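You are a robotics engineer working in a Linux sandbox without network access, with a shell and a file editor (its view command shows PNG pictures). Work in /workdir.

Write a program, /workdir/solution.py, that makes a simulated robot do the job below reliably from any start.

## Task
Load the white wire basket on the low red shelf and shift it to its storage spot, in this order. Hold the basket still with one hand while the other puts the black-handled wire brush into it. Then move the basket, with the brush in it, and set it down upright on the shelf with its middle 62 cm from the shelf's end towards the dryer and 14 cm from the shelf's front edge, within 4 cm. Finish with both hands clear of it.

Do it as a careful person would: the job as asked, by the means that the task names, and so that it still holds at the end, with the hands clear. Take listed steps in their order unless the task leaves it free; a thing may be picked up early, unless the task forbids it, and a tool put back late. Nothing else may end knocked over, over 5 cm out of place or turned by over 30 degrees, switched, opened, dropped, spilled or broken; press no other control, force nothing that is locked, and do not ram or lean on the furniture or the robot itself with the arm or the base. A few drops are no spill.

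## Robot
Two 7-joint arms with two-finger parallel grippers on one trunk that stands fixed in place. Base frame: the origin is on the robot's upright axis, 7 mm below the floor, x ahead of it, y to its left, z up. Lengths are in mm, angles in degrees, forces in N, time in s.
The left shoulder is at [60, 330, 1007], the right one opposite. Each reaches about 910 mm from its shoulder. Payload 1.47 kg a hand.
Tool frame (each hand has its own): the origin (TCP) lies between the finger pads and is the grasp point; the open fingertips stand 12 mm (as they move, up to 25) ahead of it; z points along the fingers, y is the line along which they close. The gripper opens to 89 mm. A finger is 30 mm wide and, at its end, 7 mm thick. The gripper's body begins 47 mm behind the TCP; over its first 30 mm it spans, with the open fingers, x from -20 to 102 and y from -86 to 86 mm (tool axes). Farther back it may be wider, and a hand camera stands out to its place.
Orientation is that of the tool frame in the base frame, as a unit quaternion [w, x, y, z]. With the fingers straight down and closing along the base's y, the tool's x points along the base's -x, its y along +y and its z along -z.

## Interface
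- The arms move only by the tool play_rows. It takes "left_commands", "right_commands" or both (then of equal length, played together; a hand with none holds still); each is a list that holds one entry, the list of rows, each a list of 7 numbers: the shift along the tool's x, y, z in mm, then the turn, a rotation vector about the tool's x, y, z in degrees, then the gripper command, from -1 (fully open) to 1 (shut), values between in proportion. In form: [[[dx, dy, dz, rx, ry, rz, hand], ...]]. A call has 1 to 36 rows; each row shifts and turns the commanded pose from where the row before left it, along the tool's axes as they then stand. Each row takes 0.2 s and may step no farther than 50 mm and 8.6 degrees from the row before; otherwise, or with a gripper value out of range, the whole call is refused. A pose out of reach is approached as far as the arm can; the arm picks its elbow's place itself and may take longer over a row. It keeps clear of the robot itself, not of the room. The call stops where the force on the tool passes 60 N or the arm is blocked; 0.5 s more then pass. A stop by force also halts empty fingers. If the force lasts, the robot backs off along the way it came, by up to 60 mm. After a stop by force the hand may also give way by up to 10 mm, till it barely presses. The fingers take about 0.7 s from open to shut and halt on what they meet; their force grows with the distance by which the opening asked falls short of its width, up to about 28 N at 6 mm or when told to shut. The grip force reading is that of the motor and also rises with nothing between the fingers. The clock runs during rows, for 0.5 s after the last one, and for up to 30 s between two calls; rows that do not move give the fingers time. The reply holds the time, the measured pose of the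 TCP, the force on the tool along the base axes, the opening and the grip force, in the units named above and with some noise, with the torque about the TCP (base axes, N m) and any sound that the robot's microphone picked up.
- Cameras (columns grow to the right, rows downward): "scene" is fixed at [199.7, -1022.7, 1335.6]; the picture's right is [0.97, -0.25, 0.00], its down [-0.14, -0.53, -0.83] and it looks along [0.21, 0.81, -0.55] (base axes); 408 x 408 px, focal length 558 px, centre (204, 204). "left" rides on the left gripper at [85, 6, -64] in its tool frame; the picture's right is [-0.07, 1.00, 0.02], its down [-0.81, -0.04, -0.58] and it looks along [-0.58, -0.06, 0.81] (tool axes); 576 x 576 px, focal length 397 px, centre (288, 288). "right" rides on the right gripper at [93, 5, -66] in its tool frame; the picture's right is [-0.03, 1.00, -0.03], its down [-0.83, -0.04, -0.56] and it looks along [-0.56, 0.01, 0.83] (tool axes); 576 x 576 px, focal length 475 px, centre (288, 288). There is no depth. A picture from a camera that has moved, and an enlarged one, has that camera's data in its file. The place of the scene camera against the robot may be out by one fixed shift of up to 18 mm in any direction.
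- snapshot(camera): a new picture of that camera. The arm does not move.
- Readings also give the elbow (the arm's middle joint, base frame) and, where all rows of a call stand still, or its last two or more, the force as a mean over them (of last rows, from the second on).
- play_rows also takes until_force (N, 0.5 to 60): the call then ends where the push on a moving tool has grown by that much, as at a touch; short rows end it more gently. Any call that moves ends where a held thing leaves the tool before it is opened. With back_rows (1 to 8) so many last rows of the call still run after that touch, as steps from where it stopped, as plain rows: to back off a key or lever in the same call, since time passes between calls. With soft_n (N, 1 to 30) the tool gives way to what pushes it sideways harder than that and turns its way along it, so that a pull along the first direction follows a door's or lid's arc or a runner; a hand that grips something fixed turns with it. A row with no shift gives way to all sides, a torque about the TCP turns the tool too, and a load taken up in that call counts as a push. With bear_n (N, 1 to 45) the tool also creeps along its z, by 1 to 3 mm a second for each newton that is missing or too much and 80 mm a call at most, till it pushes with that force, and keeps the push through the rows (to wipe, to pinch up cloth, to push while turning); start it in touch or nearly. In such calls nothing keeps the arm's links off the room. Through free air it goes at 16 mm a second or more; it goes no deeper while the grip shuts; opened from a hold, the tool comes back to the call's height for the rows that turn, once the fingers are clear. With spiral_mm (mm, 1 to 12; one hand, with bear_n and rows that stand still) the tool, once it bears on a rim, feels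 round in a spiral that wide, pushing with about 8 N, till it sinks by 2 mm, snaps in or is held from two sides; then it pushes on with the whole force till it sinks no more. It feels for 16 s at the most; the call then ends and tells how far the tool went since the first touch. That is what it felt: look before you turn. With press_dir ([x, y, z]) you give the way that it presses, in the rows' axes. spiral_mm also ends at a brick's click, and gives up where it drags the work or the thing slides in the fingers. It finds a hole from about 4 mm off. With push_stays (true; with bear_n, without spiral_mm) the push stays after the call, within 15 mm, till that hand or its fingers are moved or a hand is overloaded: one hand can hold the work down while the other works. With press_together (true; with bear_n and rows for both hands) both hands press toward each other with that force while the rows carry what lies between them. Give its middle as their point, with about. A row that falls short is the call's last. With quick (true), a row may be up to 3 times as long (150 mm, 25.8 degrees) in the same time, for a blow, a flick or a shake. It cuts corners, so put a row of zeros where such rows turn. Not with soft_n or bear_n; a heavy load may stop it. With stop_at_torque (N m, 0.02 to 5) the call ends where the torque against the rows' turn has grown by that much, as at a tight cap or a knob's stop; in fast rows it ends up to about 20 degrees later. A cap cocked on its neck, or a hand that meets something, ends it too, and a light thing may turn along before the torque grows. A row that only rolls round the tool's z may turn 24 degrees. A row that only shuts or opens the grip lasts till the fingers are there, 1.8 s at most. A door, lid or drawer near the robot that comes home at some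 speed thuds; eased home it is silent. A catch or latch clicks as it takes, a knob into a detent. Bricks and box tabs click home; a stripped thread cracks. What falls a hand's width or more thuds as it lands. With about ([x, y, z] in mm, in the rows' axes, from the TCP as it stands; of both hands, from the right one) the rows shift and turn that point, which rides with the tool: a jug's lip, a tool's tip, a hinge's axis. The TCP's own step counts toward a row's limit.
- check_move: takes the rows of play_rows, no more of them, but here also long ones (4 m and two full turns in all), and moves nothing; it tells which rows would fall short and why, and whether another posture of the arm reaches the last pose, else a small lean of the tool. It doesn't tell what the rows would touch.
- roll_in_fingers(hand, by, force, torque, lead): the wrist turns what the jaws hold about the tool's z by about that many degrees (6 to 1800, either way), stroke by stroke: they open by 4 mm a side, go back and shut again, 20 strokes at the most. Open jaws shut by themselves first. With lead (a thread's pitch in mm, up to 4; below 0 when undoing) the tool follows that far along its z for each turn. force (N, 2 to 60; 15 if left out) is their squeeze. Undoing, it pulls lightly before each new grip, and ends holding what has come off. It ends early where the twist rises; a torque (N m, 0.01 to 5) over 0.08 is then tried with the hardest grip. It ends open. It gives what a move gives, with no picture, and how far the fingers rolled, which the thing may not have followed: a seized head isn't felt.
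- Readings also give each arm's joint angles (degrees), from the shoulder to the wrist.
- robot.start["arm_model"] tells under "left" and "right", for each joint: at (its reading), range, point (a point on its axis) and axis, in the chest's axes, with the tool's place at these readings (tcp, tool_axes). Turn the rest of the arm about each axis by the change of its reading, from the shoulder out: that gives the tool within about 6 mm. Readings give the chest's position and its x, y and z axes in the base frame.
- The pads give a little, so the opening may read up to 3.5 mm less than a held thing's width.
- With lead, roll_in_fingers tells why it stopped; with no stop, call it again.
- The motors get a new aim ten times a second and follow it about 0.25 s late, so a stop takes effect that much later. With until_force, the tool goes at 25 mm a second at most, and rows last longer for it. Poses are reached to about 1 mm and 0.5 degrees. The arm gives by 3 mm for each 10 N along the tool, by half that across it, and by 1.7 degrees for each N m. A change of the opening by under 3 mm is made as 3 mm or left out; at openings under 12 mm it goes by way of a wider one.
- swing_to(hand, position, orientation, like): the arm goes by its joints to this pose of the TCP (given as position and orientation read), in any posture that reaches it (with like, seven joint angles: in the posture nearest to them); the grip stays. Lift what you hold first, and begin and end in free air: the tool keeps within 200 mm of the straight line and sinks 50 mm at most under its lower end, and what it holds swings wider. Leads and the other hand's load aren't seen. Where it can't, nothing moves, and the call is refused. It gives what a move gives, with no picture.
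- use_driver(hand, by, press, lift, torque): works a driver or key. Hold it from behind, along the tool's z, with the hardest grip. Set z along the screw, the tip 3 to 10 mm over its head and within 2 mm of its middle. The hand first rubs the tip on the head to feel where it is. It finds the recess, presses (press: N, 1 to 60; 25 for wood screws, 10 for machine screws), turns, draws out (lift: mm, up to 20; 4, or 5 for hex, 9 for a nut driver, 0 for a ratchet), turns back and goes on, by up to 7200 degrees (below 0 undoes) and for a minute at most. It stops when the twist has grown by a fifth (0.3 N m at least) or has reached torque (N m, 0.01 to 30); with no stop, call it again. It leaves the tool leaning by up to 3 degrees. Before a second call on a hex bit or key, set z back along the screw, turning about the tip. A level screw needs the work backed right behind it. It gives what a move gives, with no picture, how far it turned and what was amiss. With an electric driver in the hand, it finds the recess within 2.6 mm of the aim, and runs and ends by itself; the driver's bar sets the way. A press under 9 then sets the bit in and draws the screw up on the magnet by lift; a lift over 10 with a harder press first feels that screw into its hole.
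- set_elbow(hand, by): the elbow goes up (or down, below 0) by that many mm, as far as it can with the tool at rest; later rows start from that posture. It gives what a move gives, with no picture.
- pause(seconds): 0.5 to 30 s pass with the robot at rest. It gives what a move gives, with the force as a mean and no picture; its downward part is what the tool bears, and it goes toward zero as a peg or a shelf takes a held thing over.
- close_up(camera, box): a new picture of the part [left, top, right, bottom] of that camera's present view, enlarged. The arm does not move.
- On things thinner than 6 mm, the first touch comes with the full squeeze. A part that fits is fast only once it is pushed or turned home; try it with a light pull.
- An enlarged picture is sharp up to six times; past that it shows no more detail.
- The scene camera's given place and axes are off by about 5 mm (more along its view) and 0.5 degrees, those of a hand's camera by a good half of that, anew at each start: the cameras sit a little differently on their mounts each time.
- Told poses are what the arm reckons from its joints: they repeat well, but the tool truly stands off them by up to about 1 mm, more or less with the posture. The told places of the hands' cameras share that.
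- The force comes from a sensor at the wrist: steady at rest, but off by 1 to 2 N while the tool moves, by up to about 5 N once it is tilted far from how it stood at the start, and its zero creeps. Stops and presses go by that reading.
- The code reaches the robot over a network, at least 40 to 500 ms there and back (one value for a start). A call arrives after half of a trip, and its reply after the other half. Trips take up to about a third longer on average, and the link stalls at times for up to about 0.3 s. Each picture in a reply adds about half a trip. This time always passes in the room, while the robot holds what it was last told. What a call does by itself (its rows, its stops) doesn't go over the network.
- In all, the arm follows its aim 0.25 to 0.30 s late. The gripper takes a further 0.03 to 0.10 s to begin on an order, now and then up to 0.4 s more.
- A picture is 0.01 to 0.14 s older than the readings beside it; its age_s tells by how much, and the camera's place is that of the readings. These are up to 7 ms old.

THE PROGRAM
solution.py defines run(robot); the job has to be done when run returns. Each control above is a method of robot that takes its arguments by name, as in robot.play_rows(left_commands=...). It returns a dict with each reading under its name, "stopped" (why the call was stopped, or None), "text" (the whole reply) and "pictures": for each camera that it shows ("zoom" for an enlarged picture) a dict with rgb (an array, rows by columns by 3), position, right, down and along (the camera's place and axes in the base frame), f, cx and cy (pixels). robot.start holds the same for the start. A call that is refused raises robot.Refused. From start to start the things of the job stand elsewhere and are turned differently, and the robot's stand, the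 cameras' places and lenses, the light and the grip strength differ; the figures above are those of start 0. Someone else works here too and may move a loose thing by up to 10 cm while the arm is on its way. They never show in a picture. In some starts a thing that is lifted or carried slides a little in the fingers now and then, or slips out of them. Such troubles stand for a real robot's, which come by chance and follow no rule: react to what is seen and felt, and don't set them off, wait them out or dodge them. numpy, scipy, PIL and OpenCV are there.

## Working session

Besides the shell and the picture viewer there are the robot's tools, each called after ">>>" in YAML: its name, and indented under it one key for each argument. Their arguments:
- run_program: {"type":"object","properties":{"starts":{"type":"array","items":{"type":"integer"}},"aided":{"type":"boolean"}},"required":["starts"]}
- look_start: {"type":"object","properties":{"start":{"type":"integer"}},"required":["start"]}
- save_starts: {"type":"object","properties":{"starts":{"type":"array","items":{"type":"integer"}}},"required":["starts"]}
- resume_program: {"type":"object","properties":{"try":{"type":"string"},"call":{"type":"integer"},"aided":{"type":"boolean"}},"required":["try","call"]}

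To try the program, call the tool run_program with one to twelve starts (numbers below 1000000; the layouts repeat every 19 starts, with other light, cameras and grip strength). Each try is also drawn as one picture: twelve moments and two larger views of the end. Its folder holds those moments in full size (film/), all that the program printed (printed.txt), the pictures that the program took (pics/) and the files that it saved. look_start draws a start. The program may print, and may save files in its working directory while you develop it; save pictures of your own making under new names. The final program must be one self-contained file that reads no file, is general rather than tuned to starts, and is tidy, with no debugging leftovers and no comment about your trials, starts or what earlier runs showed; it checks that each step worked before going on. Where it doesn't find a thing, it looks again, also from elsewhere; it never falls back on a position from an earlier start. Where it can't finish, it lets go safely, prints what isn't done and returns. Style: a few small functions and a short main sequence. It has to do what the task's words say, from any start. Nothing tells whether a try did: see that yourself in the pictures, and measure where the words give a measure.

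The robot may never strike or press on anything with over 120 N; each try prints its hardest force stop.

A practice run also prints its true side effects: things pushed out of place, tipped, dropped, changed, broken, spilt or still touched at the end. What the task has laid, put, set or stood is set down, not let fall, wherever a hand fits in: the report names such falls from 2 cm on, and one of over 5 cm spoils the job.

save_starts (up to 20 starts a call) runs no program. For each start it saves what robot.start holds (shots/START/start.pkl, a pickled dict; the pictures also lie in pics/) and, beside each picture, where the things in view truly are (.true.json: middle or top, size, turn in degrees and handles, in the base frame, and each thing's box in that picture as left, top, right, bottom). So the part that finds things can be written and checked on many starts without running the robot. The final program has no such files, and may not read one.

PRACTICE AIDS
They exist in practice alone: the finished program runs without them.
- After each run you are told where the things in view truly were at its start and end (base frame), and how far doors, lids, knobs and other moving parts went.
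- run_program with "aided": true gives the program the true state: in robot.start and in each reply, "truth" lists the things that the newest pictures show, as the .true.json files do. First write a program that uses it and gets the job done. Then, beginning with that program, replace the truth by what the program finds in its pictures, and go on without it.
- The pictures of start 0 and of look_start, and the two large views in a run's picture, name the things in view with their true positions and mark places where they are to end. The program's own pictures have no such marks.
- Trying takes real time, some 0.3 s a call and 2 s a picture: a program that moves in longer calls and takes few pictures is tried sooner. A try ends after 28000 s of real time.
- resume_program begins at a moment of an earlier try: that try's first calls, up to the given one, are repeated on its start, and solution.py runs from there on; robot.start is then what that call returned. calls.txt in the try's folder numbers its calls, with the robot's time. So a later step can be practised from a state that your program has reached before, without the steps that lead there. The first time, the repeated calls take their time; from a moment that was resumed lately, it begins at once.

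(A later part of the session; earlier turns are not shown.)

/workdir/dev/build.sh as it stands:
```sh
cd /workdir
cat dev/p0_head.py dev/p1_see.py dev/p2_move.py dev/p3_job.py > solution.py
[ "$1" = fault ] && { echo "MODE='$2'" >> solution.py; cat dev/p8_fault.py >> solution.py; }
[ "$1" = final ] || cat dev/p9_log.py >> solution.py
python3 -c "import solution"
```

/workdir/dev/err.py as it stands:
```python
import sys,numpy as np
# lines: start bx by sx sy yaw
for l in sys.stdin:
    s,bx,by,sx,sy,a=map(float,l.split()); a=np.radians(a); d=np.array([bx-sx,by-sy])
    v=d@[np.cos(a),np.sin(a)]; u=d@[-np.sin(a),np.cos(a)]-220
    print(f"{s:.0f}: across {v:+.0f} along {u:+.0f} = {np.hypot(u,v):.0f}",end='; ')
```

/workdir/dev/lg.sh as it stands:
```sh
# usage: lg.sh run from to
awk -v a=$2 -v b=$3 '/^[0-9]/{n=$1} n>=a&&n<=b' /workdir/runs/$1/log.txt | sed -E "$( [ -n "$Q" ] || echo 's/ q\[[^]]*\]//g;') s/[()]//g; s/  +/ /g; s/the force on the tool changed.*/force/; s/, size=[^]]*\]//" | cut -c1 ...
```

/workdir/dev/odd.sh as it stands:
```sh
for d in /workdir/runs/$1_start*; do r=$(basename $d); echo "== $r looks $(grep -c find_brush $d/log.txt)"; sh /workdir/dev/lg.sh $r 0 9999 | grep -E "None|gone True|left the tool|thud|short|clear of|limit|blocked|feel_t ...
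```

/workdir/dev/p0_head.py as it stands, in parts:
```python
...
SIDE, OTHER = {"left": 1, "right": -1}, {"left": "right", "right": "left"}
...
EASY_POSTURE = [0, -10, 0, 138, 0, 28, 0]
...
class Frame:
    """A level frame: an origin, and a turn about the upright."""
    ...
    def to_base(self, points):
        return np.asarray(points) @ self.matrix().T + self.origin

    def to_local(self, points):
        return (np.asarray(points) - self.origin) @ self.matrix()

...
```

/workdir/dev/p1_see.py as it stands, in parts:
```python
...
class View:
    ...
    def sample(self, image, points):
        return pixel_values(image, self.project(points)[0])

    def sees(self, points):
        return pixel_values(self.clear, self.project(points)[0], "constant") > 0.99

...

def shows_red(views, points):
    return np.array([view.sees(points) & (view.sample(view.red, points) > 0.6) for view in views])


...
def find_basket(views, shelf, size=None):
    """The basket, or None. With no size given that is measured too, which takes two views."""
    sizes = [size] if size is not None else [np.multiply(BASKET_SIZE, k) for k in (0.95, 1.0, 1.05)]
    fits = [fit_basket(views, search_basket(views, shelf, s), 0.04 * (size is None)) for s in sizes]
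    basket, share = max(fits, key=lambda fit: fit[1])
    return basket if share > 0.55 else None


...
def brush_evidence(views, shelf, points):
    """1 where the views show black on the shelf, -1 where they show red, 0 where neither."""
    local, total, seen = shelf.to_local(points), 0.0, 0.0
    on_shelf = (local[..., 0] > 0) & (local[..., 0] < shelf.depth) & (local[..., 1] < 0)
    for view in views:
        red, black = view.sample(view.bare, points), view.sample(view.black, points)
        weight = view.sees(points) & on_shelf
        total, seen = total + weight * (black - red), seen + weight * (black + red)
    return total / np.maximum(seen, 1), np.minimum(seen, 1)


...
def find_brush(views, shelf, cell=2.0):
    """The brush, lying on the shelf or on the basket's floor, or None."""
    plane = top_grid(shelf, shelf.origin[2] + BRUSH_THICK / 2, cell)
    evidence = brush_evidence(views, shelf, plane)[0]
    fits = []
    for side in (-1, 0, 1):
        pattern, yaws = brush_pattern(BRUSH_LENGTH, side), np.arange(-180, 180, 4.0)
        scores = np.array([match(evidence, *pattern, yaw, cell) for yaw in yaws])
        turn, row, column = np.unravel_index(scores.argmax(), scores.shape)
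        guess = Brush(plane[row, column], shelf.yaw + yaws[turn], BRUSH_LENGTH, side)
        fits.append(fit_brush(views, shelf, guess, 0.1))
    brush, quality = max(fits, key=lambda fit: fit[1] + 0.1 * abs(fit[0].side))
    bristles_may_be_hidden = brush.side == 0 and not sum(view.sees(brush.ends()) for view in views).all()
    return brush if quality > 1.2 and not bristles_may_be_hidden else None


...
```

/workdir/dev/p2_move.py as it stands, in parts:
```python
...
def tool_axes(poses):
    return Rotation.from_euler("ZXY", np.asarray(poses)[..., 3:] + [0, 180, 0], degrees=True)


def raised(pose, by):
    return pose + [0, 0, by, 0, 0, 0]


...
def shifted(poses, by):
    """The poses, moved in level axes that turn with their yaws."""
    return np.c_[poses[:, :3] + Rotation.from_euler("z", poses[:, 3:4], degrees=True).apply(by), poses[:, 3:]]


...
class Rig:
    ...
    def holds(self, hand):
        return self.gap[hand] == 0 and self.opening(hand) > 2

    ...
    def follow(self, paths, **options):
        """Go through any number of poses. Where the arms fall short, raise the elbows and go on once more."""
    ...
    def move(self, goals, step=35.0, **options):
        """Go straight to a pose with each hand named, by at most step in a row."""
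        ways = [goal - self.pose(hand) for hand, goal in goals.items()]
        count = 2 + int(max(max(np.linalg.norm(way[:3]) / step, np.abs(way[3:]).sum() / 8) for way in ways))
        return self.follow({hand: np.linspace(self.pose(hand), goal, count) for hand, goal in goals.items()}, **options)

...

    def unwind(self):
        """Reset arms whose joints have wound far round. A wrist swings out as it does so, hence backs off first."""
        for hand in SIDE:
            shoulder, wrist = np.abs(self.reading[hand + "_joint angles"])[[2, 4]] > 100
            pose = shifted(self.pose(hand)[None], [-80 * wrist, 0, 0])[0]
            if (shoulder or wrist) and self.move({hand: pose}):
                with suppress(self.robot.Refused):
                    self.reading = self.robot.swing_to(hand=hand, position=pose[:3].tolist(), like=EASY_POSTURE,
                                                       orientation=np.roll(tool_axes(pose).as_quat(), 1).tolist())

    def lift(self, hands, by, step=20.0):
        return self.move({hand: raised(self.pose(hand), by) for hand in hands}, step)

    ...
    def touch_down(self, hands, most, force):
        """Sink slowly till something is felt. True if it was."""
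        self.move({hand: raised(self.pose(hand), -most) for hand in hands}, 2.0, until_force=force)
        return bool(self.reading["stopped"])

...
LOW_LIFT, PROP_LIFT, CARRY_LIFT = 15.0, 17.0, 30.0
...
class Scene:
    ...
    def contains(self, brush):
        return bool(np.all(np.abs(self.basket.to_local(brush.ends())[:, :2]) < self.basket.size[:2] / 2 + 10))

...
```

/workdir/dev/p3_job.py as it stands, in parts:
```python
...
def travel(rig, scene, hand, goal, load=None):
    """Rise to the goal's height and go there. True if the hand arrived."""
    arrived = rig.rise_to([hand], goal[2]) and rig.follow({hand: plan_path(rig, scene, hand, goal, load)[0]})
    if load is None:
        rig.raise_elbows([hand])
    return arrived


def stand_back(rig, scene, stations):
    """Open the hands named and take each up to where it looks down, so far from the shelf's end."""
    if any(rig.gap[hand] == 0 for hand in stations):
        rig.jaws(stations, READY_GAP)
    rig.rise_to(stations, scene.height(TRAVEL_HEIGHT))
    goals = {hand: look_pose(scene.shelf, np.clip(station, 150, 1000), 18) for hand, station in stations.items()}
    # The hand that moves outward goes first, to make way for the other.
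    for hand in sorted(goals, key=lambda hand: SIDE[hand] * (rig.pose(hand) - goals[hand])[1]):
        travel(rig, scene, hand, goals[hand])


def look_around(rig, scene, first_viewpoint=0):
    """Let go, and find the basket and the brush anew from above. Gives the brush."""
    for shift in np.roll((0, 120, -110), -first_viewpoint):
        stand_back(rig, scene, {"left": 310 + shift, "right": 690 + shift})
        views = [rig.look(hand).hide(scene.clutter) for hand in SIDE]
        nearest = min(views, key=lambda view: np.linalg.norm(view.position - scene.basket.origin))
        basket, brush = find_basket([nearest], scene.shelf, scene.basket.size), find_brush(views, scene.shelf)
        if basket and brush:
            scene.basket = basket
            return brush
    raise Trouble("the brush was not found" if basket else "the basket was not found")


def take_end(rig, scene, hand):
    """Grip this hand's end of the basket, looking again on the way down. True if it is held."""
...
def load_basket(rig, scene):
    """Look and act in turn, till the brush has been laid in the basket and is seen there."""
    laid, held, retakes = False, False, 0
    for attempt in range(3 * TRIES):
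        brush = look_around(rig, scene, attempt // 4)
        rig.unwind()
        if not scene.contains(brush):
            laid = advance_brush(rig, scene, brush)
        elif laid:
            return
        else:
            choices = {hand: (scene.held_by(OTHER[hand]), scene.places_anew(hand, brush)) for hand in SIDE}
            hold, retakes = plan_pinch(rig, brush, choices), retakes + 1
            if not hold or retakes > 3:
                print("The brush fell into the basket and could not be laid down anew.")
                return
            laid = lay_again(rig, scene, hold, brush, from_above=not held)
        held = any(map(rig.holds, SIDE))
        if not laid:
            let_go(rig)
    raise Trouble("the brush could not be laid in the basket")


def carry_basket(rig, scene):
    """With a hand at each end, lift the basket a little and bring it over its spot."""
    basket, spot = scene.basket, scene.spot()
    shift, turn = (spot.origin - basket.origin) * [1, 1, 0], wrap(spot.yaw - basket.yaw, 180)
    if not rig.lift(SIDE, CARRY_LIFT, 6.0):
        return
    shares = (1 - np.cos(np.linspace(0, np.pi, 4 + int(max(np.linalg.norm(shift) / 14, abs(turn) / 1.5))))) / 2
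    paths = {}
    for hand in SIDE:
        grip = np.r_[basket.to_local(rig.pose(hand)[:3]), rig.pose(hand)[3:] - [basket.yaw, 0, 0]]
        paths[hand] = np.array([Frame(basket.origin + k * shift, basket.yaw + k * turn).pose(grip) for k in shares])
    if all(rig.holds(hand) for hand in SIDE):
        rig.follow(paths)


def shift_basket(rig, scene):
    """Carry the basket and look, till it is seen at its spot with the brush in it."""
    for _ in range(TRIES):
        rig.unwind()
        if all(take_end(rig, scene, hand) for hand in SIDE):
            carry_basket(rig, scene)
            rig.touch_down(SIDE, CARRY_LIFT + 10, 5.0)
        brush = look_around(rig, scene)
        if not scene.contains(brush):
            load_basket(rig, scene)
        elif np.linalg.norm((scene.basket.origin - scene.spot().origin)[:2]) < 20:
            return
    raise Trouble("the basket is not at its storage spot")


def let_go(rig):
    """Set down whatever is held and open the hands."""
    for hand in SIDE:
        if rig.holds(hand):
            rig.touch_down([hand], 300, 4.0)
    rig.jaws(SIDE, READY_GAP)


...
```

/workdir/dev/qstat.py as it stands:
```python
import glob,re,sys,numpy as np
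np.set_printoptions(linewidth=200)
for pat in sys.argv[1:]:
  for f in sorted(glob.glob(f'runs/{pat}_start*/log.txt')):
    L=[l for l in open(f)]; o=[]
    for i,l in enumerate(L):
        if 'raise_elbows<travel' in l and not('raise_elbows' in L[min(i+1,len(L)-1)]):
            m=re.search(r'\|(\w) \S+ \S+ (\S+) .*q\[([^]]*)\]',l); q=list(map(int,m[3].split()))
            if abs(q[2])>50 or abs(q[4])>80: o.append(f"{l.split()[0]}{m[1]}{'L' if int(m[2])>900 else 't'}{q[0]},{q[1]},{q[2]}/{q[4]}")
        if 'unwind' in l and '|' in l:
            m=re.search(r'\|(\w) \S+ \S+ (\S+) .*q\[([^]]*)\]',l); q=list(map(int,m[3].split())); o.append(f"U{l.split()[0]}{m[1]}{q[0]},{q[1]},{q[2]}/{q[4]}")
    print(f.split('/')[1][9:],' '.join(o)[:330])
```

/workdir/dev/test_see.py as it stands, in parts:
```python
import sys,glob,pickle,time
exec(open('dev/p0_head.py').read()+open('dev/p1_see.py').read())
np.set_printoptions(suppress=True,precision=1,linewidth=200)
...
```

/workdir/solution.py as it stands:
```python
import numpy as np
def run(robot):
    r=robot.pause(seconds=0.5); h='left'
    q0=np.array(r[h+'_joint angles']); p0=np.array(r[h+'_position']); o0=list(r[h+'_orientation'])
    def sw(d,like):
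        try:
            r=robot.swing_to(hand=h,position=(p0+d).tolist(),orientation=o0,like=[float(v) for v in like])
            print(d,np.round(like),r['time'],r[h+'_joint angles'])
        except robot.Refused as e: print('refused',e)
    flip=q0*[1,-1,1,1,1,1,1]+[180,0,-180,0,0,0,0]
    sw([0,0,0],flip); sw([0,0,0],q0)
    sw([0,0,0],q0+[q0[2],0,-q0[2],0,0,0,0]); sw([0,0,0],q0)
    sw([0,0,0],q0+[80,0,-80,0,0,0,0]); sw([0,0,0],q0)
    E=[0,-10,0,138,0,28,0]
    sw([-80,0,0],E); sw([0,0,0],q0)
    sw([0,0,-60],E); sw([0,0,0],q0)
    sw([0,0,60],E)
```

View /workdir/dev/m.png

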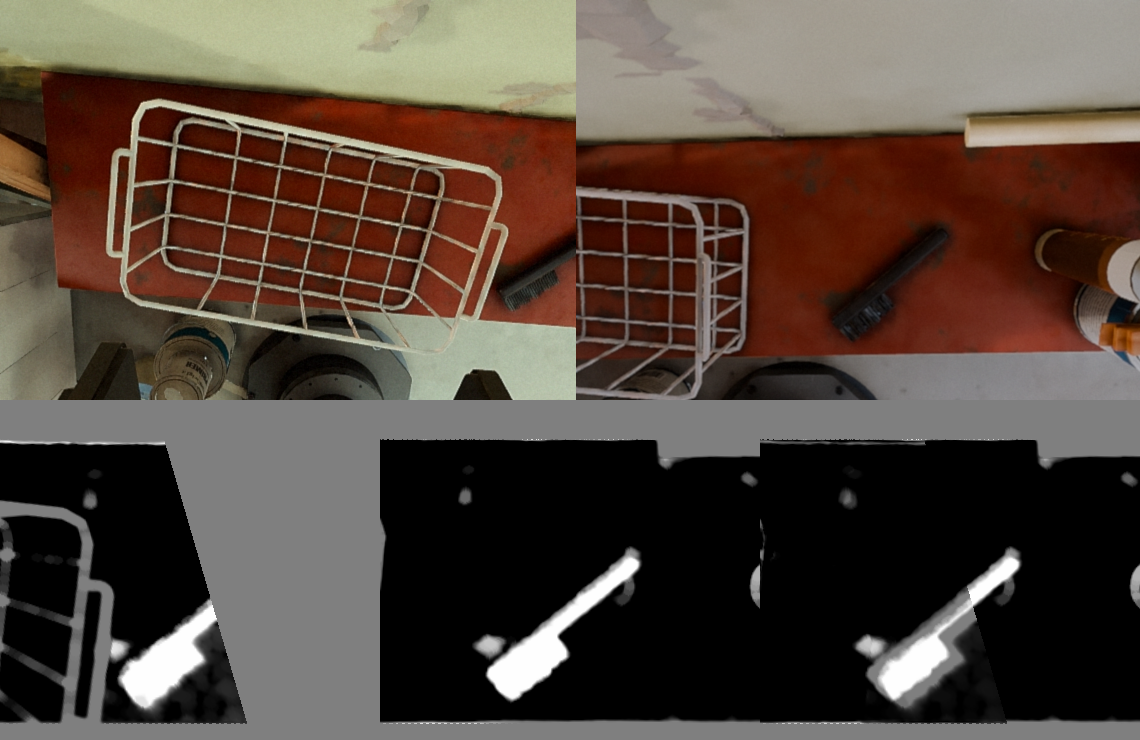

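```bash
cd /workdir && python3 dev/t_brush.py '039_start*' > /tmp/a.txt; python3 - <<'EOF'
def sub(p,a,b):
    s=open(p).read(); assert s.count(a)==1,(p,a,s.count(a)); open(p,'w').write(s.replace(a,b))
sub('dev/p1_see.py','''    """1 where the views show black on the shelf, -1 where they show red, 0 where neither."""
    local, total, seen = shelf.to_local(points), 0.0, 0.0
    on_shelf = (local[..., 0] > 0) & (local[..., 0] < shelf.depth) & (local[..., 1] < 0)
    for view in views:
        red, black = view.sample(view.bare, points), view.sample(view.black, points)
        weight = view.sees(points) & on_shelf
        total, seen = total + weight * (black - red), seen + weight * (black + red)
    return total / np.maximum(seen, 1), np.minimum(seen, 1)
''','''    """1 where black shows on the shelf, -1 where red does; and whether either does. Farther views only fill gaps."""
    local, total, seen = shelf.to_local(points), 0.0, 0.0
    on_shelf = (local[..., 0] > 0) & (local[..., 0] < shelf.depth) & (local[..., 1] < 0)
    for view in nearest_first(views, points.reshape(-1, 3).mean(0)):
        red, black = view.sample(view.bare, points), view.sample(view.black, points)
        weight = (view.sees(points) & on_shelf) * (1 - seen)
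        total, seen = total + weight * (black - red), seen + weight * (black + red)
    return total, seen
''')
sub('dev/p1_see.py','''def shows_red(views, points):''','''def nearest_first(views, point):
    return sorted(views, key=lambda view: np.linalg.norm(view.position - point))


def shows_red(views, points):''')
sub('dev/p3_job.py','''        nearest = min(views, key=lambda view: np.linalg.norm(view.position - scene.basket.origin))
        basket, brush = find_basket([nearest], scene.shelf, scene.basket.size), find_brush(views, scene.shelf)
''','''        basket = find_basket(nearest_first(views, scene.basket.origin)[:1], scene.shelf, scene.basket.size)
        brush = find_brush(views, scene.shelf)
''')
EOF
python3 dev/t_brush.py '039_start*' > /tmp/b.txt; paste <(cut -c10- /tmp/a.txt | sed -E 's/ \[[^]]*\]$//') <(sed -E 's/^.* at //; s/ \[[^]]*\]$//' /tmp/b.txt) | tr -s ' '
```

```text
100 8 at [ 154. -625.] y-132 L183 s1 [1.51, 1.54, 1.8] | false 1.04	[ 152. -625.] y-132 L181 s1 [1.5, 1.53, 1.8] | false 1.05
100 17 at [ 120. -293.] y-78 L185 s1 [1.39, 1.23, 1.5] | false 0.99	[ 119. -293.] y-78 L185 s1 [1.48, 1.29, 1.55] | false 1.00
100 23 at [ 139. -651.] y-95 L184 s1 [1.5, 1.32, 1.68] | false 0.96	[ 138. -651.] y-95 L185 s1 [1.52, 1.34, 1.71] | false 0.96
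102 8 at [ 102. -792.] y-75 L183 s1 [1.5, 1.63, 1.86] | false 0.98	[ 102. -792.] y-75 L183 s1 [1.5, 1.63, 1.86] | false 0.98
102 14 at [ 129. -342.] y-75 L189 s1 [1.36, 1.24, 1.53] | false 0.94	[ 126. -345.] y-76 L186 s1 [1.48, 1.42, 1.69] | false 0.96
102 20 at [ 139. -651.] y-73 L188 s1 [1.48, 1.36, 1.66] | false 0.82	[ 140. -651.] y-75 L188 s1 [1.51, 1.46, 1.74] | false 0.83
105 8 at [ 109. -767.] y-90 L180 s1 [1.6, 1.61, 1.89] | false 1.19	[ 108. -767.] y-89 L181 s1 [1.62, 1.63, 1.91] | false 1.19
105 14 at [ 131. -350.] y-76 L186 s1 [1.46, 1.34, 1.61] | false 1.13	[ 132. -350.] y-76 L186 s1 [1.44, 1.37, 1.62] | false 1.13
105 20 at [ 142. -655.] y-75 L181 s1 [1.52, 1.42, 1.67] | false 0.94	[ 141. -654.] y-75 L184 s1 [1.56, 1.52, 1.78] | false 0.94
106 8 at [ 99. -724.] y78 L190 s1 [1.45, 1.55, 1.77] | false 1.09	[ 98. -724.] y78 L189 s1 [1.49, 1.55, 1.83] | false 1.09
106 17 at [ 102. -301.] y98 L195 s1 [1.27, 1.11, 1.37] | false 1.10	[ 102. -302.] y98 L196 s1 [1.28, 1.14, 1.39] | false 1.10
106 23 at [ 126. -639.] y105 L186 s1 [1.27, 1.2, 1.43] | false 1.04	[ 125. -637.] y106 L191 s1 [1.37, 1.3, 1.57] | false 1.04
109 8 at [ 108. -699.] y105 L183 s1 [1.51, 1.55, 1.83] | false 1.00	[ 107. -699.] y105 L184 s1 [1.51, 1.59, 1.85] | false 1.00
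109 17 at [ 143. -258.] y73 L190 s1 [1.44, 1.37, 1.65] | false 0.95	[ 143. -258.] y73 L190 s1 [1.45, 1.37, 1.66] | false 0.95
109 23 at [ 127. -618.] y68 L186 s1 [1.3, 1.24, 1.49] | false 1.00	[ 126. -617.] y69 L192 s1 [1.3, 1.24, 1.53] | false 1.00
111 8 at [ 137. -656.] y-95 L182 s1 [1.53, 1.38, 1.7] | false 0.93	[ 135. -656.] y-94 L181 s1 [1.52, 1.59, 1.87] | false 0.93
111 14 at [ 108. -302.] y-86 L197 s1 [1.52, 1.46, 1.69] | false 0.95	[ 109. -302.] y-84 L195 s1 [1.5, 1.49, 1.82] | false 0.95
111 20 at [ 128. -623.] y-106 L187 s1 [1.39, 1.31, 1.59] | false 0.78	[ 125. -622.] y-103 L186 s1 [1.48, 1.54, 1.85] | false 0.95
112 8 at [ 103. -704.] y131 L185 s1 [1.31, 1.27, 1.44] | false 1.02	[ 105. -701.] y128 L187 s1 [1.44, 1.5, 1.8] | false 1.02
112 14 at [ 101. -355.] y104 L190 s1 [1.36, 1.22, 1.46] | false 0.98	[ 100. -356.] y103 L190 s1 [1.44, 1.4, 1.63] | false 0.98
112 20 at [ 115. -642.] y111 L183 s1 [1.31, 1.16, 1.4] | false 1.02	[ 117. -638.] y110 L191 s1 [1.41, 1.36, 1.62] | false 1.02
118 8 at [ 137. -771.] y-10 L184 s1 [1.54, 1.47, 1.75] | false 0.86	[ 136. -772.] y-10 L184 s1 [1.58, 1.62, 1.92] | false 0.86
118 22 at [ 99. -303.] y-91 L193 s1 [1.47, 1.29, 1.5] | false 0.85	[ 99. -303.] y-91 L193 s1 [1.5, 1.3, 1.56] | false 0.85
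118 28 at [ 143. -609.] y-88 L190 s1 [1.47, 1.24, 1.51] | false 0.86	[ 139. -609.] y-86 L192 s1 [1.55, 1.33, 1.65] | false 0.86
120 8 at [ 206. -749.] y52 L182 s1 [1.47, 1.5, 1.86] | false 0.85	[ 207. -748.] y52 L184 s1 [1.5, 1.52, 1.88] | false 0.85
120 20 at [ 160. -318.] y106 L189 s1 [1.48, 1.41, 1.75] | false 0.84	[ 160. -318.] y104 L188 s1 [1.5, 1.51, 1.83] | false 0.84
120 26 at [ 139. -622.] y112 L188 s1 [1.44, 1.34, 1.64] | false 0.86	[ 141. -621.] y111 L187 s1 [1.49, 1.48, 1.79] | false 0.86
128 8 at [ 108. -703.] y104 L182 s1 [1.49, 1.52, 1.8] | false 0.93	[ 108. -703.] y105 L181 s1 [1.46, 1.56, 1.81] | false 0.93
128 23 at [ 135. -331.] y72 L188 s1 [1.38, 1.18, 1.52] | false 0.94	[ 137. -330.] y72 L188 s1 [1.42, 1.28, 1.63] | false 0.94
128 29 at [ 127. -634.] y68 L187 s1 [1.43, 1.37, 1.64] | false 0.92	[ 127. -634.] y68 L187 s1 [1.46, 1.39, 1.68] | false 0.92
135 8 at [ 112. -793.] y134 L185 s1 [1.55, 1.65, 1.93] | false 1.07	[ 112. -793.] y134 L185 s1 [1.55, 1.65, 1.93] | false 1.07
135 17 at [ 106. -433.] y97 L198 s1 [1.49, 1.36, 1.64] | false 1.07	[ 106. -434.] y97 L196 s1 [1.47, 1.4, 1.69] | false 1.07
135 23 at [ 123. -625.] y113 L189 s1 [1.58, 1.49, 1.74] | false 1.08	[ 123. -625.] y113 L189 s1 [1.6, 1.52, 1.8] | false 1.08
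136 8 at [ 73. -644.] y-1 L173 s1 [1.53, 1.41, 1.77] | false 1.12	[ 74. -645.] y-1 L172 s1 [1.58, 1.45, 1.86] | false 1.12
136 17 at [ 79. -291.] y88 L192 s1 [1.55, 1.32, 1.69] | false 1.03	[ 79. -291.] y87 L190 s1 [1.57, 1.34, 1.7] | false 1.03
136 23 at [ 134. -625.] y93 L196 s1 [1.57, 1.48, 1.82] | false 1.10	[ 133. -625.] y93 L196 s1 [1.56, 1.49, 1.84] | false 1.10
```

```bash
cd /workdir && python3 - <<'EOF'
def sub(p,a,b):
    s=open(p).read(); assert s.count(a)==1,(p,a,s.count(a)); open(p,'w').write(s.replace(a,b))
sub('dev/p1_see.py','quality > 1.2 and','quality > 1.25 and')
s=open('dev/p2_move.py').read(); a=s.index('    def unwind(self):'); b=s.index('    def lift(self')
open('dev/p2_move.py','w').write(s[:a]+'''    def unwind(self, hand):
        """Reset an arm whose joints have wound far round. A wrist swings out as it does so, hence backs off first."""
        pose = self.pose(hand)
        shoulder, wrist = np.abs(self.reading[hand + "_joint angles"])[[2, 4]] > [60, 100]
        aside = shifted(pose[None], [-80 * wrist, 0, 0])[0]
        if self.move({hand: aside}) if wrist else shoulder:
            with suppress(self.robot.Refused):
                self.reading = self.robot.swing_to(hand=hand, position=raised(aside, 60)[:3].tolist(), like=EASY_POSTURE,
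                                                   orientation=np.roll(tool_axes(pose).as_quat(), 1).tolist())
            self.move({hand: pose})

'''+s[b:])
sub('dev/p3_job.py','''        travel(rig, scene, hand, goals[hand])
''','''        travel(rig, scene, hand, goals[hand])
    for hand in goals:
        rig.unwind(hand)
''')
sub('dev/p3_job.py','''        rig.unwind()
        if not scene.contains(brush):''','''        if not scene.contains(brush):''')
sub('dev/p3_job.py','''        rig.unwind()
        if all(take_end(rig, scene, hand) for hand in SIDE):
            carry_basket(rig, scene)
            rig.touch_down(SIDE, CARRY_LIFT + 10, 5.0)
''','''        if all(take_end(rig, scene, hand) for hand in SIDE):
            carry_basket(rig, scene)
        if all(map(rig.holds, SIDE)):
            rig.touch_down(SIDE, CARRY_LIFT + 10, 5.0)
        else:
            let_go(rig)
''')
sub('dev/p3_job.py','''    if all(rig.holds(hand) for hand in SIDE):
        rig.follow(paths)''','''    if all(map(rig.holds, SIDE)):
        rig.follow(paths)''')
sub('dev/p3_job.py','''    for hand in SIDE:
        if rig.holds(hand):
            rig.touch_down([hand], 300, 4.0)
''','''    for hand in filter(rig.holds, SIDE):
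        rig.touch_down([hand], 300, 4.0)
''')
EOF
sh dev/build.sh; python3 -c "print([(s,s%19) for s in range(137,160)])"
```

```text
[(137, 4), (138, 5), (139, 6), (140, 7), (141, 8), (142, 9), (143, 10), (144, 11), (145, 12), (146, 13), (147, 14), (148, 15), (149, 16), (150, 17), (151, 18), (152, 0), (153, 1), (154, 2), (155, 3), (156, 4), (157, 5), (158, 6), (159, 7)]
```

>>> run_program:
  starts: [137,139,140,141,145,147,148,151,153,154,155,156]

```text
start 137: the program ran to its end; ended at 243 s after 135 calls; force stops 0; side effects: none; picture: runs/042_start137/film.png
truly, at the start (base frame, mm): wire brush middle [561.0, -256.0, 480.0], turned -10.0 degrees; freezer basket middle [477.0, 178.0, 556.0], turned 1.0 degrees; low red shelf top [563.0, -337.0, 471.0], turned 5.0 degrees; wood filler tube middle [599.0, -422.0, 607.0], turned -108.0 degrees
truly, at the end (base frame, mm): wire brush middle [553.0, -146.0, 486.0], turned -64.0 degrees; freezer basket middle [544.0, -114.0, 556.0], turned 5.0 degrees; low red shelf top [563.0, -337.0, 471.0], turned 5.0 degrees; wood filler tube middle [599.0, -422.0, 607.0], turned -108.0 degrees
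truly, parts that move: caulking gun trigger turns from 0 (shut) to 20 (open) degrees: -0 at the start, -0 to -0 on the way, -0 at the end
Done: the basket stands at its storage spot with the brush in it.

start 139: the program ran to its end; ended at 289 s after 137 calls; force stops 0; side effects: none; picture: runs/042_start139/film.png
truly, at the start (base frame, mm): wire brush middle [655.0, -206.0, 480.0], turned 52.0 degrees; freezer basket middle [612.0, 215.0, 555.0], turned 175.0 degrees; low red shelf top [595.0, -305.0, 471.0], turned 0.0 degrees; wood filler tube middle [652.0, -398.0, 614.0], turned -105.0 degrees
truly, at the end (base frame, mm): wire brush middle [582.0, -90.0, 486.0], turned 110.0 degrees; freezer basket middle [595.0, -87.0, 555.0], turned -180.0 degrees; wood filler tube middle [652.0, -398.0, 614.0], turned -105.0 degrees
Done: the basket stands at its storage spot with the brush in it.

start 140: the program ran to its end; ended at 191 s after 105 calls; force stops 0; side effects: none; picture: runs/042_start140/film.png
truly, at the start (base frame, mm): wire brush middle [457.0, -346.0, 469.0], turned -75.0 degrees; freezer basket middle [524.0, 120.0, 545.0], turned -6.0 degrees; low red shelf top [477.0, -398.0, 460.0], turned -6.0 degrees
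truly, at the end (base frame, mm): wire brush middle [518.0, -210.0, 475.0], turned -77.0 degrees; freezer basket middle [507.0, -180.0, 545.0], turned -6.0 degrees; low red shelf top [477.0, -398.0, 460.0], turned -6.0 degrees; wood filler tube middle [549.0, -495.0, 613.0], turned -62.0 degrees
truly, parts that move: caulking gun trigger turns from 0 (shut) to 20 (open) degrees: -0 at the start, -0 to -0 on the way, -0 at the end
Done: the basket stands at its storage spot with the brush in it.

start 141: the program ran to its end; ended at 245 s after 131 calls; force stops 0; side effects: none; picture: runs/042_start141/film.png
truly, at the start (base frame, mm): wire brush middle [539.0, -74.0, 485.0], turned -172.0 degrees; freezer basket middle [499.0, 345.0, 561.0], turned -2.0 degrees; low red shelf top [552.0, -281.0, 476.0], turned 3.0 degrees; wood filler tube middle [616.0, -342.0, 627.0], turned -81.0 degrees
truly, at the end (base frame, mm): wire brush middle [554.0, -67.0, 491.0], turned -86.0 degrees; freezer basket middle [544.0, -66.0, 561.0], turned 4.0 degrees; low red shelf top [552.0, -281.0, 476.0], turned 3.0 degrees; wood filler tube middle [616.0, -342.0, 627.0], turned -81.0 degrees
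Done: the basket stands at its storage spot with the brush in it.

start 145: the program ran to its end; ended at 281 s after 164 calls; force stops 0; side effects: none; picture: runs/042_start145/film.png
truly, at the start (base frame, mm): wire brush middle [445.0, -179.0, 489.0], turned -167.0 degrees; freezer basket middle [498.0, 103.0, 564.0], turned 170.0 degrees; low red shelf top [496.0, -415.0, 480.0], turned -4.0 degrees; wood filler tube middle [564.0, -534.0, 614.0], turned -60.0 degrees
truly, at the end (base frame, mm): wire brush middle [513.0, -281.0, 495.0], turned -69.0 degrees; freezer basket middle [513.0, -199.0, 564.0], turned 176.0 degrees; low red shelf top [496.0, -415.0, 480.0], turned -4.0 degrees
truly, parts that move: caulking gun trigger turns from 0 (shut) to 20 (open) degrees: -0 at the start, -0 to -0 on the way, -0 at the end
Done: the basket stands at its storage spot with the brush in it.

start 147: the program ran to its end; ended at 376 s after 192 calls; force stops 0; side effects: none; picture: runs/042_start147/film.png
truly, at the start (base frame, mm): wire brush middle [283.0, -515.0, 478.0], turned 106.0 degrees; freezer basket middle [616.0, -209.0, 553.0], turned -37.0 degrees; low red shelf top [227.0, -634.0, 469.0], turned -41.0 degrees; stir stick middle [45.0, -731.0, 605.0], turned -36.0 degrees; stir stick middle [44.0, -725.0, 595.0], turned -40.0 degrees; stir stick middle [44.0, -719.0, 589.0], turned -44.0 degrees; painters caulk tube middle [152.0, -842.0, 613.0], turned -177.0 degrees; wood filler tube middle [211.0, -786.0, 613.0], turned -89.0 degrees; fire stop tube middle [25.0, -888.0, 613.0], turned -150.0 degrees; enamel paint can middle [60.0, -707.0, 528.0], turned -121.0 degrees; interior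 paint can middle [-139.0, -1051.0, 757.0], turned -141.0 degrees; paint can bail middle [-92.0, -1110.0, 776.0], turned to -0.0 degrees (shut 0.0, open 236.0); caulking gun trigger middle [-76.0, -776.0, 498.0], turned to -0.0 degrees (shut 0.0, open 20.0); caulking gun middle [-95.0, -823.0, 498.0], turned -55.0 degrees
truly, at the end (base frame, mm): wire brush middle [365.0, -475.0, 484.0], turned 69.0 degrees; freezer basket middle [388.0, -462.0, 553.0], turned -41.0 degrees
truly, parts that move: paint can bail turns from 0 (shut) to 236 (open) degrees: -0 at the start, -0 to -0 on the way, -0 at the end; caulking gun trigger turns from 0 (shut) to 20 (open) degrees: -0 at the start, -0 to -0 on the way, -0 at the end
Done: the basket stands at its storage spot with the brush in it.

start 148: the program ran to its end; ended at 268 s after 133 calls; force stops 0; side effects: none; picture: runs/042_start148/film.png
truly, at the start (base frame, mm): wire brush middle [523.0, -204.0, 489.0], turned 180.0 degrees; freezer basket middle [548.0, 187.0, 565.0], turned 171.0 degrees; low red shelf top [510.0, -340.0, 480.0], turned -2.0 degrees
truly, at the end (base frame, mm): wire brush middle [516.0, -137.0, 495.0], turned 68.0 degrees; freezer basket middle [517.0, -123.0, 565.0], turned 178.0 degrees; low red shelf top [510.0, -340.0, 480.0], turned -2.0 degrees
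Done: the basket stands at its storage spot with the brush in it.

start 151: the program ran to its end; ended at 255 s after 132 calls; force stops 0; side effects: none; picture: runs/042_start151/film.png
truly, at the start (base frame, mm): wire brush middle [508.0, -302.0, 476.0], turned -1.0 degrees; freezer basket middle [519.0, 34.0, 552.0], turned -13.0 degrees; low red shelf top [557.0, -385.0, 467.0], turned 1.0 degrees; stir stick middle [486.0, -579.0, 606.0], turned 6.0 degrees; stir stick middle [482.0, -575.0, 597.0], turned 2.0 degrees; stir stick middle [478.0, -571.0, 591.0], turned -2.0 degrees; enamel paint can middle [482.0, -551.0, 528.0], turned -79.0 degrees; caulking gun trigger middle [428.0, -694.0, 496.0], turned to -0.0 degrees (shut 0.0, open 20.0); interior paint can middle [566.0, -940.0, 755.0], turned -99.0 degrees; caulking gun middle [445.0, -741.0, 496.0], turned -13.0 degrees; fire stop tube middle [615.0, -706.0, 623.0], turned -104.0 degrees; painters caulk tube middle [637.0, -581.0, 623.0], turned -127.0 degrees; used caulk cartridge middle [475.0, -805.0, 492.0], turned -13.0 degrees; wood filler tube middle [600.0, -456.0, 623.0], turned -71.0 degrees
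truly, at the end (base frame, mm): wire brush middle [568.0, -195.0, 482.0], turned -70.0 degrees; freezer basket middle [558.0, -169.0, 552.0], turned 0.0 degrees; low red shelf top [557.0, -385.0, 467.0], turned 1.0 degrees; wood filler tube middle [600.0, -456.0, 623.0], turned -71.0 degrees
truly, parts that move: caulking gun trigger turns from 0 (shut) to 20 (open) degrees: -0 at the start, -0 to -0 on the way, -0 at the end
Done: the basket stands at its storage spot with the brush in it.

start 153: the program ran to its end; ended at 265 s after 134 calls; force stops 0; side effects: none; picture: runs/042_start153/film.png
truly, at the start (base frame, mm): wire brush middle [477.0, -400.0, 475.0], turned -21.0 degrees; freezer basket middle [532.0, 63.0, 550.0], turned -28.0 degrees; low red shelf top [506.0, -419.0, 466.0], turned -5.0 degrees; wood filler tube middle [532.0, -506.0, 620.0], turned -119.0 degrees; stir stick middle [415.0, -604.0, 604.0], turned 0.0 degrees; stir stick middle [411.0, -600.0, 595.0], turned -4.0 degrees; stir stick middle [408.0, -596.0, 588.0], turned -8.0 degrees; painters caulk tube middle [572.0, -615.0, 620.0], turned -61.0 degrees
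truly, at the end (base frame, mm): wire brush middle [536.0, -226.0, 481.0], turned -75.0 degrees; freezer basket middle [530.0, -196.0, 550.0], turned -5.0 degrees; low red shelf top [506.0, -419.0, 466.0], turned -5.0 degrees; wood filler tube middle [532.0, -506.0, 620.0], turned -119.0 degrees
Done: the basket stands at its storage spot with the brush in it.

start 154: the program ran to its end; ended at 289 s after 135 calls; force stops 0; side effects: none; picture: runs/042_start154/film.png
truly, at the start (base frame, mm): wire brush middle [528.0, -324.0, 473.0], turned 134.0 degrees; freezer basket middle [526.0, 39.0, 549.0], turned 166.0 degrees; low red shelf top [563.0, -360.0, 464.0], turned 3.0 degrees; wood filler tube middle [631.0, -451.0, 608.0], turned -51.0 degrees; stir stick middle [500.0, -556.0, 599.0], turned 8.0 degrees; stir stick middle [495.0, -552.0, 589.0], turned 4.0 degrees; stir stick middle [491.0, -548.0, 583.0], turned 0.0 degrees; painters caulk tube middle [644.0, -572.0, 608.0], turned -70.0 degrees; enamel paint can middle [494.0, -528.0, 522.0], turned -77.0 degrees
truly, at the end (base frame, mm): wire brush middle [516.0, -156.0, 479.0], turned 118.0 degrees; freezer basket middle [554.0, -152.0, 549.0], turned -176.0 degrees; low red shelf top [563.0, -360.0, 464.0], turned 3.0 degrees; wood filler tube middle [631.0, -451.0, 608.0], turned -51.0 degrees
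truly, parts that move: caulking gun trigger turns from 0 (shut) to 20 (open) degrees: -0 at the start, -0 to -0 on the way, -0 at the end
Done: the basket stands at its storage spot with the brush in it.

start 155: the program ran to its end; ended at 259 s after 131 calls; force stops 0; side effects: none; picture: runs/042_start155/film.png
truly, at the start (base frame, mm): wire brush middle [530.0, -63.0, 480.0], turned -1.0 degrees; freezer basket middle [523.0, 271.0, 556.0], turned 180.0 degrees; low red shelf top [611.0, -270.0, 471.0], turned 4.0 degrees
truly, at the end (base frame, mm): wire brush middle [588.0, -52.0, 486.0], turned 95.0 degrees; freezer basket middle [603.0, -53.0, 556.0], turned -176.0 degrees; wood filler tube middle [706.0, -357.0, 625.0], turned -121.0 degrees
Done: the basket stands at its storage spot with the brush in it.

start 156: the program ran to its end; ended at 274 s after 138 calls; force stops 0; side effects: none; picture: runs/042_start156/film.png
truly, at the start (base frame, mm): wire brush middle [561.0, -256.0, 480.0], turned -10.0 degrees; freezer basket middle [477.0, 178.0, 556.0], turned 1.0 degrees; low red shelf top [563.0, -337.0, 471.0], turned 5.0 degrees; wood filler tube middle [599.0, -422.0, 607.0], turned -108.0 degrees
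truly, at the end (base frame, mm): wire brush middle [557.0, -149.0, 486.0], turned -64.0 degrees; freezer basket middle [547.0, -118.0, 556.0], turned 5.0 degrees; low red shelf top [563.0, -337.0, 471.0], turned 5.0 degrees; wood filler tube middle [599.0, -422.0, 607.0], turned -108.0 degrees
truly, parts that move: caulking gun trigger turns from 0 (shut) to 20 (open) degrees: -0 at the start, -0 to -0 on the way, -0 at the end
Done: the basket stands at its storage spot with the brush in it.
```

```bash
cd /workdir && cp solution.py dev/solution_042.py; sh dev/odd.sh 042 | cut -c1-170 | head -50; python3 dev/err.py <<'EOF'
137 544 -114 563 -337 5
139 595 -87 595 -305 0
140 507 -180 477 -398 -6
141 544 -66 552 -281 3
145 513 -199 496 -415 -4
147 388 -462 227 -634 -41
148 517 -123 510 -340 -2
151 558 -169 557 -385 1
153 530 -196 506 -419 -5
154 554 -152 563 -360 3
155 603 -53 611 -270 4
156 547 -118 563 -337 5
EOF
echo; python3 dev/qstat.py 042 | sed -E 's/U[0-9]+[lr][-0-9,/]+ (U[0-9]+[lr])/\1/g' | cut -c1-260
```

```text
== 042_start137 looks 4
== 042_start139 looks 4
== 042_start140 looks 3
== 042_start141 looks 4
== 042_start145 looks 5
120 t219.2 carry_basket<shift_basket |l 529 119 669 a -6 -1 15 g 14.1 |r 490 -247 672 a -6 0 15 F 0.1 0.3 -0.2 g 0.0 STOP row 13 right hand: the held thing left the tool;
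121 t222.7 touch_down<let_go |l 530 118 643 a -6 -1 15 g 14.4 STOP row 15 left hand: force
== 042_start147 looks 6
59 t119.3 lift |l 339 -330 518 a 109 0 -27 g 0.0 STOP row 3 left hand: the held thing left the tool; th
106 t224.0 travel<lay_brush |r 591 -228 734 a -107 -0 -15 g 0.0 STOP row 10 right hand: the held thing left the tool; thud
107 t225.1 touch_down<let_go |l 726 -59 620 a -37 -1 35 g 14.4 STOP row 3 left hand: force
150 t311.8 travel<stand_back |l 494 -315 947 a -41 -0 18 g 49.6 left  row 20: the arm is stretched; short by 6.0 mm and 0.0 degrees
153 t314.6 travel<stand_back |l 494 -315 947 a -41 -0 18 g 49.6 left  row 1: the arm is stretched; short by 7.0 mm and 0.0 degrees
== 042_start148 looks 4
== 042_start151 looks 4
== 042_start153 looks 4
== 042_start154 looks 4
== 042_start155 looks 4
== 042_start156 looks 4
137: across +1 along +4 = 4; 139: across +0 along -2 = 2; 140: across +7 along -0 = 7; 141: across +3 along -5 = 6; 145: across +2 along -3 = 4; 147: across +9 along +15 = 18; 148: across -1 along -3 = 3; 151: across +5 along -4 = 6; 153: across +4 along +4 = 6; 154: across +2 along -12 = 12; 155: across +7 along -3 = 8; 156: across +3 along -0 = 3; 
137 18rL-46,-9,62/7 U20r5,-4,12/-5 45rL89,-11,-70/-23 U47r7,-4,10/-5 133rL-40,-6,56/2
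139 18rL-134,-7,153/-4 U20r15,7,5/-11 46rL-29,12,52/-23 129lL-9,31,36/151 U134l4,-16,10/-2 U135l2,3,10/-7
140 15lL-40,-4,65/-4 U20l2,-2,22/-8
141 16rL-31,1,56/-13 124lL150,13,-139/7 U129l2,-10,9/-6
145 15lL-48,-6,74/-1 U21l3,-2,24/-10
147 169rt-132,-5,128/-47 187rL-72,-16,30/-168 U189r-104,-28,51/-146
148 14lL72,-12,-51/-23 21lL71,-12,-51/-23 40lL71,-12,-51/-23 95lL-125,10,145/-17 U97l5,-8,14/-5 102lt-28,14,32/87 125lL14,17,9/169 U130l9,-28,12/0 U131l6,-8,13/-6
151 15lL-67,-8,89/1 U19l-7,0,30/-11 48rL37,9,-65/25 U50r-15,4,-12/14 130rL-48,-9,58/7
153 74lt13,21,0/104 124lL14,30,22/157 U131l5,-16,23/-1 U132l2,4,24/-13
154 15lL-122,3,144/-16 U19l-8,-3,30/-11 128lL137,6,-116/-4 U133l-4,-3,26/-11
155 17rL-120,-12,141/2 U19r23,10,0/-10 124lL85,-5,-75/-14 U129l2,-1,7/-5
156 17lL-150,8,170/-14 22rL-40,-6,56/2 U24l-8,-9,28/-5 129lL149,13,-130/4 132rL-48,-7,64/4 U134l-8,-9,28/-5 U136r5,-3,12/-5
```

```bash
cd /workdir && cat > dev/resid.py <<'EOF'
import glob,re,sys,json,numpy as np
exec(open('dev/p0_head.py').read())
out=[]
for f in sorted(sum([glob.glob(f'runs/{p}_start*/log.txt') for p in sys.argv[1:]],[])):
    s=int(f.split('start')[1].split('/')[0]); L=open(f).read().split('\n'); num=lambda l:[float(x) for x in re.findall(r'-?\d+\.?\d*',l)]
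    v=num([l for l in L if 'find_shelf Shelf' in l][-1]); S=Frame(np.array(v[:3]),v[3]); b=num([l for l in L if 'fit_basket' in l][-1])
    sh=[x for c in('scene','left','right') for x in json.load(open(f'shots/{s%19}/pics/000_{c}.true.json'))['things'] if x['name']=='low red shelf'][0]
    T=Frame(Frame(np.array(sh['top']),sh['yaw']).to_base([0,220,0]),sh['yaw'])
    out.append([s,*T.to_local(S.to_base([140,-620,0])),*(S.to_local(b[:3])-[140,-620,0])[:2],b[4],b[5],b[6]])
o=np.array(out); np.set_printoptions(suppress=True,precision=0,linewidth=200)
print('spot err xyz | own residual xy | size'); print(o[np.argsort(-np.hypot(o[:,1],o[:,2]))][:6].round()); print(o[:,1:].mean(0).round(1).tolist(),o[:,1:].std(0).round(1).tolist()); print(np.sort(np.hypot(o[:,4],o[:,5]))[-8:])
EOF
python3 dev/resid.py 026 039 042; Q=1 sh dev/lg.sh 042_start147 182 192 | cut -c1-170
```

```text
spot err xyz | own residual xy | size
[[154.   6.  -8.  -2.  -9.  -7. 199. 358. 148.]
 [112.  -2.  -9.  -6.  -5.  -8. 201. 362. 150.]
 [ 26.   6.  -6.   2.  -4.  -1. 199. 358. 148.]
 [155.   7.   4.   2.   1.  -3. 199. 358. 149.]
 [106.   6.  -4.  -5.   4.  -5. 199. 358. 152.]
 [156.   6.  -4.   2.  -4.   3. 200. 358. 147.]]
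[2.6, -1.4, -0.4, -0.0, 0.0, 199.3, 358.8, 148.8] [2.5, 3.2, 3.4, 4.1, 5.6, 0.7, 1.1, 0.8]
[ 9.  9.  9. 10. 11. 11. 14. 17.]
182 t365.6 travel<stand_back |l 572 -232 945 a -41 -0 18 F -0.2 0.5 0.4 g 50.4 q[57 52 -18 51 14 61 1]
183 t366.6 raise_elbows<travel |l 573 -231 945 a -41 -0 18 F -0.2 0.5 -0.2 g 50.4 q[57 52 -18 51 14 61 1]
184 t368.4 rise_to<travel |r 252 -608 945 a -41 -0 25 F -0.2 -0.8 -0.5 g 49.9 q[-152 -48 58 144 -112 -69 91]
185 t369.9 travel<stand_back |r 323 -517 945 a -41 0 18 F -0.1 -0.4 -0.2 g 49.9 q[-135 -60 59 142 -116 -76 116]
186 t371.8 raise_elbows<travel |r 323 -518 945 a -41 0 18 F -0.3 -0.3 -0.7 g 49.9 q[-71 -16 30 133 -168 -43 173]
187 t372.7 raise_elbows<travel |r 323 -517 945 a -41 0 18 F -0.3 -0.4 -0.6 g 49.9 q[-72 -16 30 133 -168 -43 173]
188 t373.9 unwind<stand_back |r 263 -464 946 a -41 0 18 F -0.5 -0.6 -0.6 g 49.9 q[-79 -38 28 149 -153 -51 153]
189 t376.1 unwind<stand_back |r 322 -517 944 a -41 0 18 F -0.4 -0.4 -0.5 g 49.9 q[-104 -28 51 136 -146 -49 148]
190 snap left #31 look<look_around
191 snap right #32 look<look_around
 fit_basket Basket[ 387.9, -458.7, 466.6], yaw=-41.37, 0.72
 fit_brush -1, 1.53
 fit_brush 0, 1.53
 fit_brush 1, 1.85
 find_brush Brush[ 376.7, -479.2, 474.4], yaw=69.06, length=188.63, side=1
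```

View /workdir/runs/042_start147/film.png

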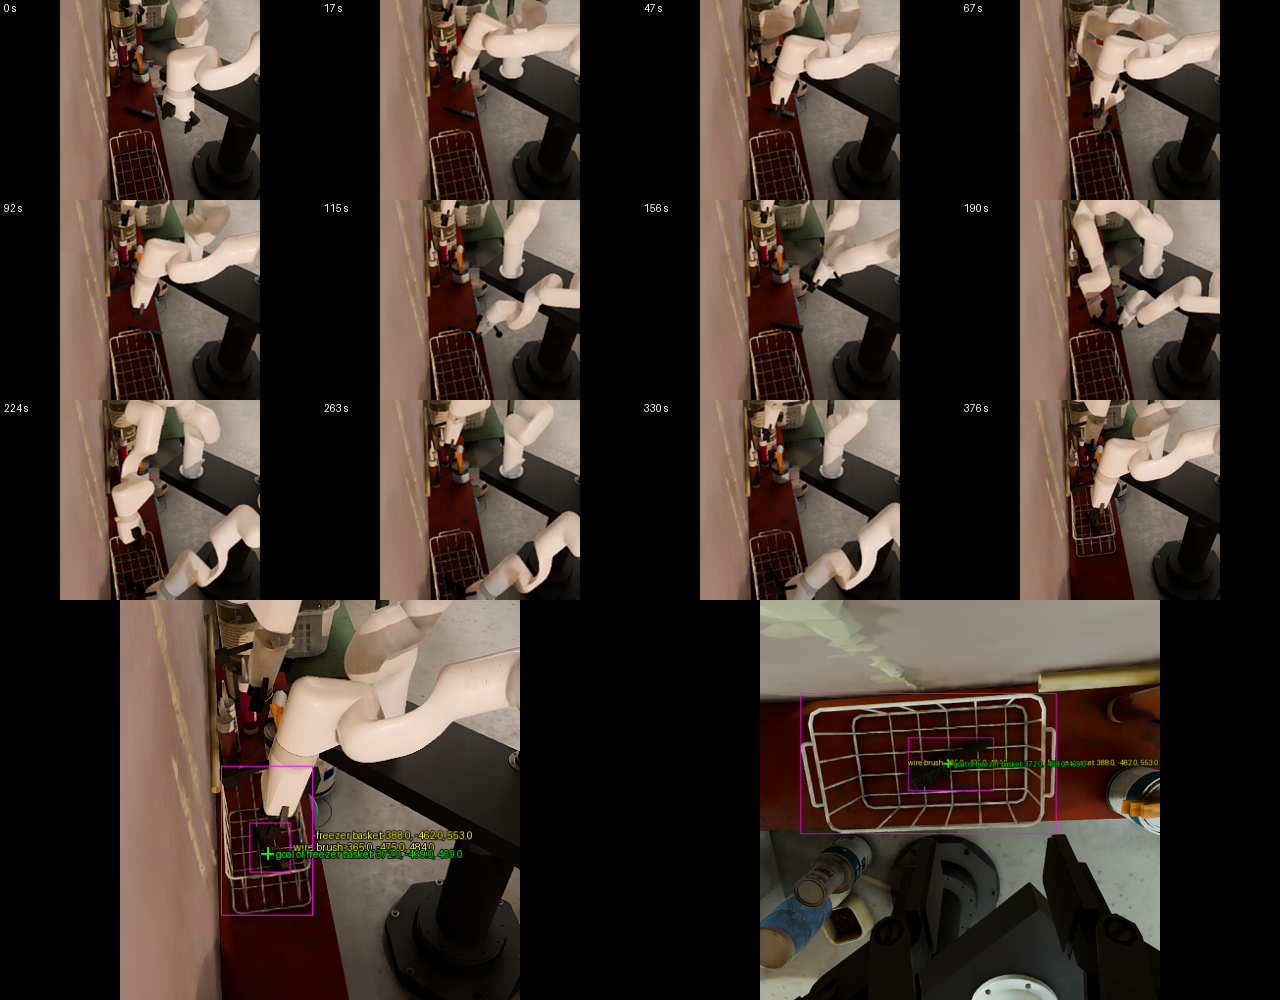

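```bash
cd /workdir && cat > dev/jumps2.py <<'EOF'
import glob,re,sys,json,numpy as np
exec(open('dev/p0_head.py').read())
o=[]
for f in sorted(sum([glob.glob(f'runs/{p}_start*/log.txt') for p in sys.argv[1:]],[])):
    s=int(f.split('start')[1].split('/')[0]); L=open(f).read().split('\n'); num=lambda l:[float(x) for x in re.findall(r'-?\d+\.?\d*',l)]
    T={x['name']:x for c in('scene','left','right') for x in json.load(open(f'shots/{s%19}/pics/000_{c}.true.json'))['things']}
    b=num([l for l in L if 'find_brush Brush' in l][0]); t=T['wire brush']; e=Frame(np.array(t['centre']),t['yaw']).to_local(b[:3])[:2]+[0,12]
    k=[i for i,l in enumerate(L) if 'carry_basket' in l]; k=k[0] if k else len(L)
    B=np.array([num(l) for l in L[:k] if 'fit_basket' in l]); B=B[B[:,-1]>.55]
    o.append(f"{s}:{np.hypot(*e):.0f}/{np.linalg.norm(B[:,:2]-T['freezer basket']['centre'][:2],axis=1).max():.0f}")
print(' '.join(o))
EOF
python3 dev/jumps2.py 038 039 042; grep -l "gone True" runs/0{38,39,42}*/log.txt
```

```text
101:3/9 103:3/12 104:10/7 107:9/6 108:5/17 109:3/8 110:5/12 113:6/7 114:2/2 115:2/7 116:4/15 117:4/8 100:1/10 102:4/10 105:5/17 106:4/9 109:3/8 111:4/13 112:6/16 118:4/9 120:1/6 128:1/10 135:2/10 136:8/6 137:2/10 139:2/11 140:5/12 141:3/10 145:7/9 147:2/13 148:4/15 151:1/11 153:1/7 154:6/16 155:5/4 156:4/8
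```

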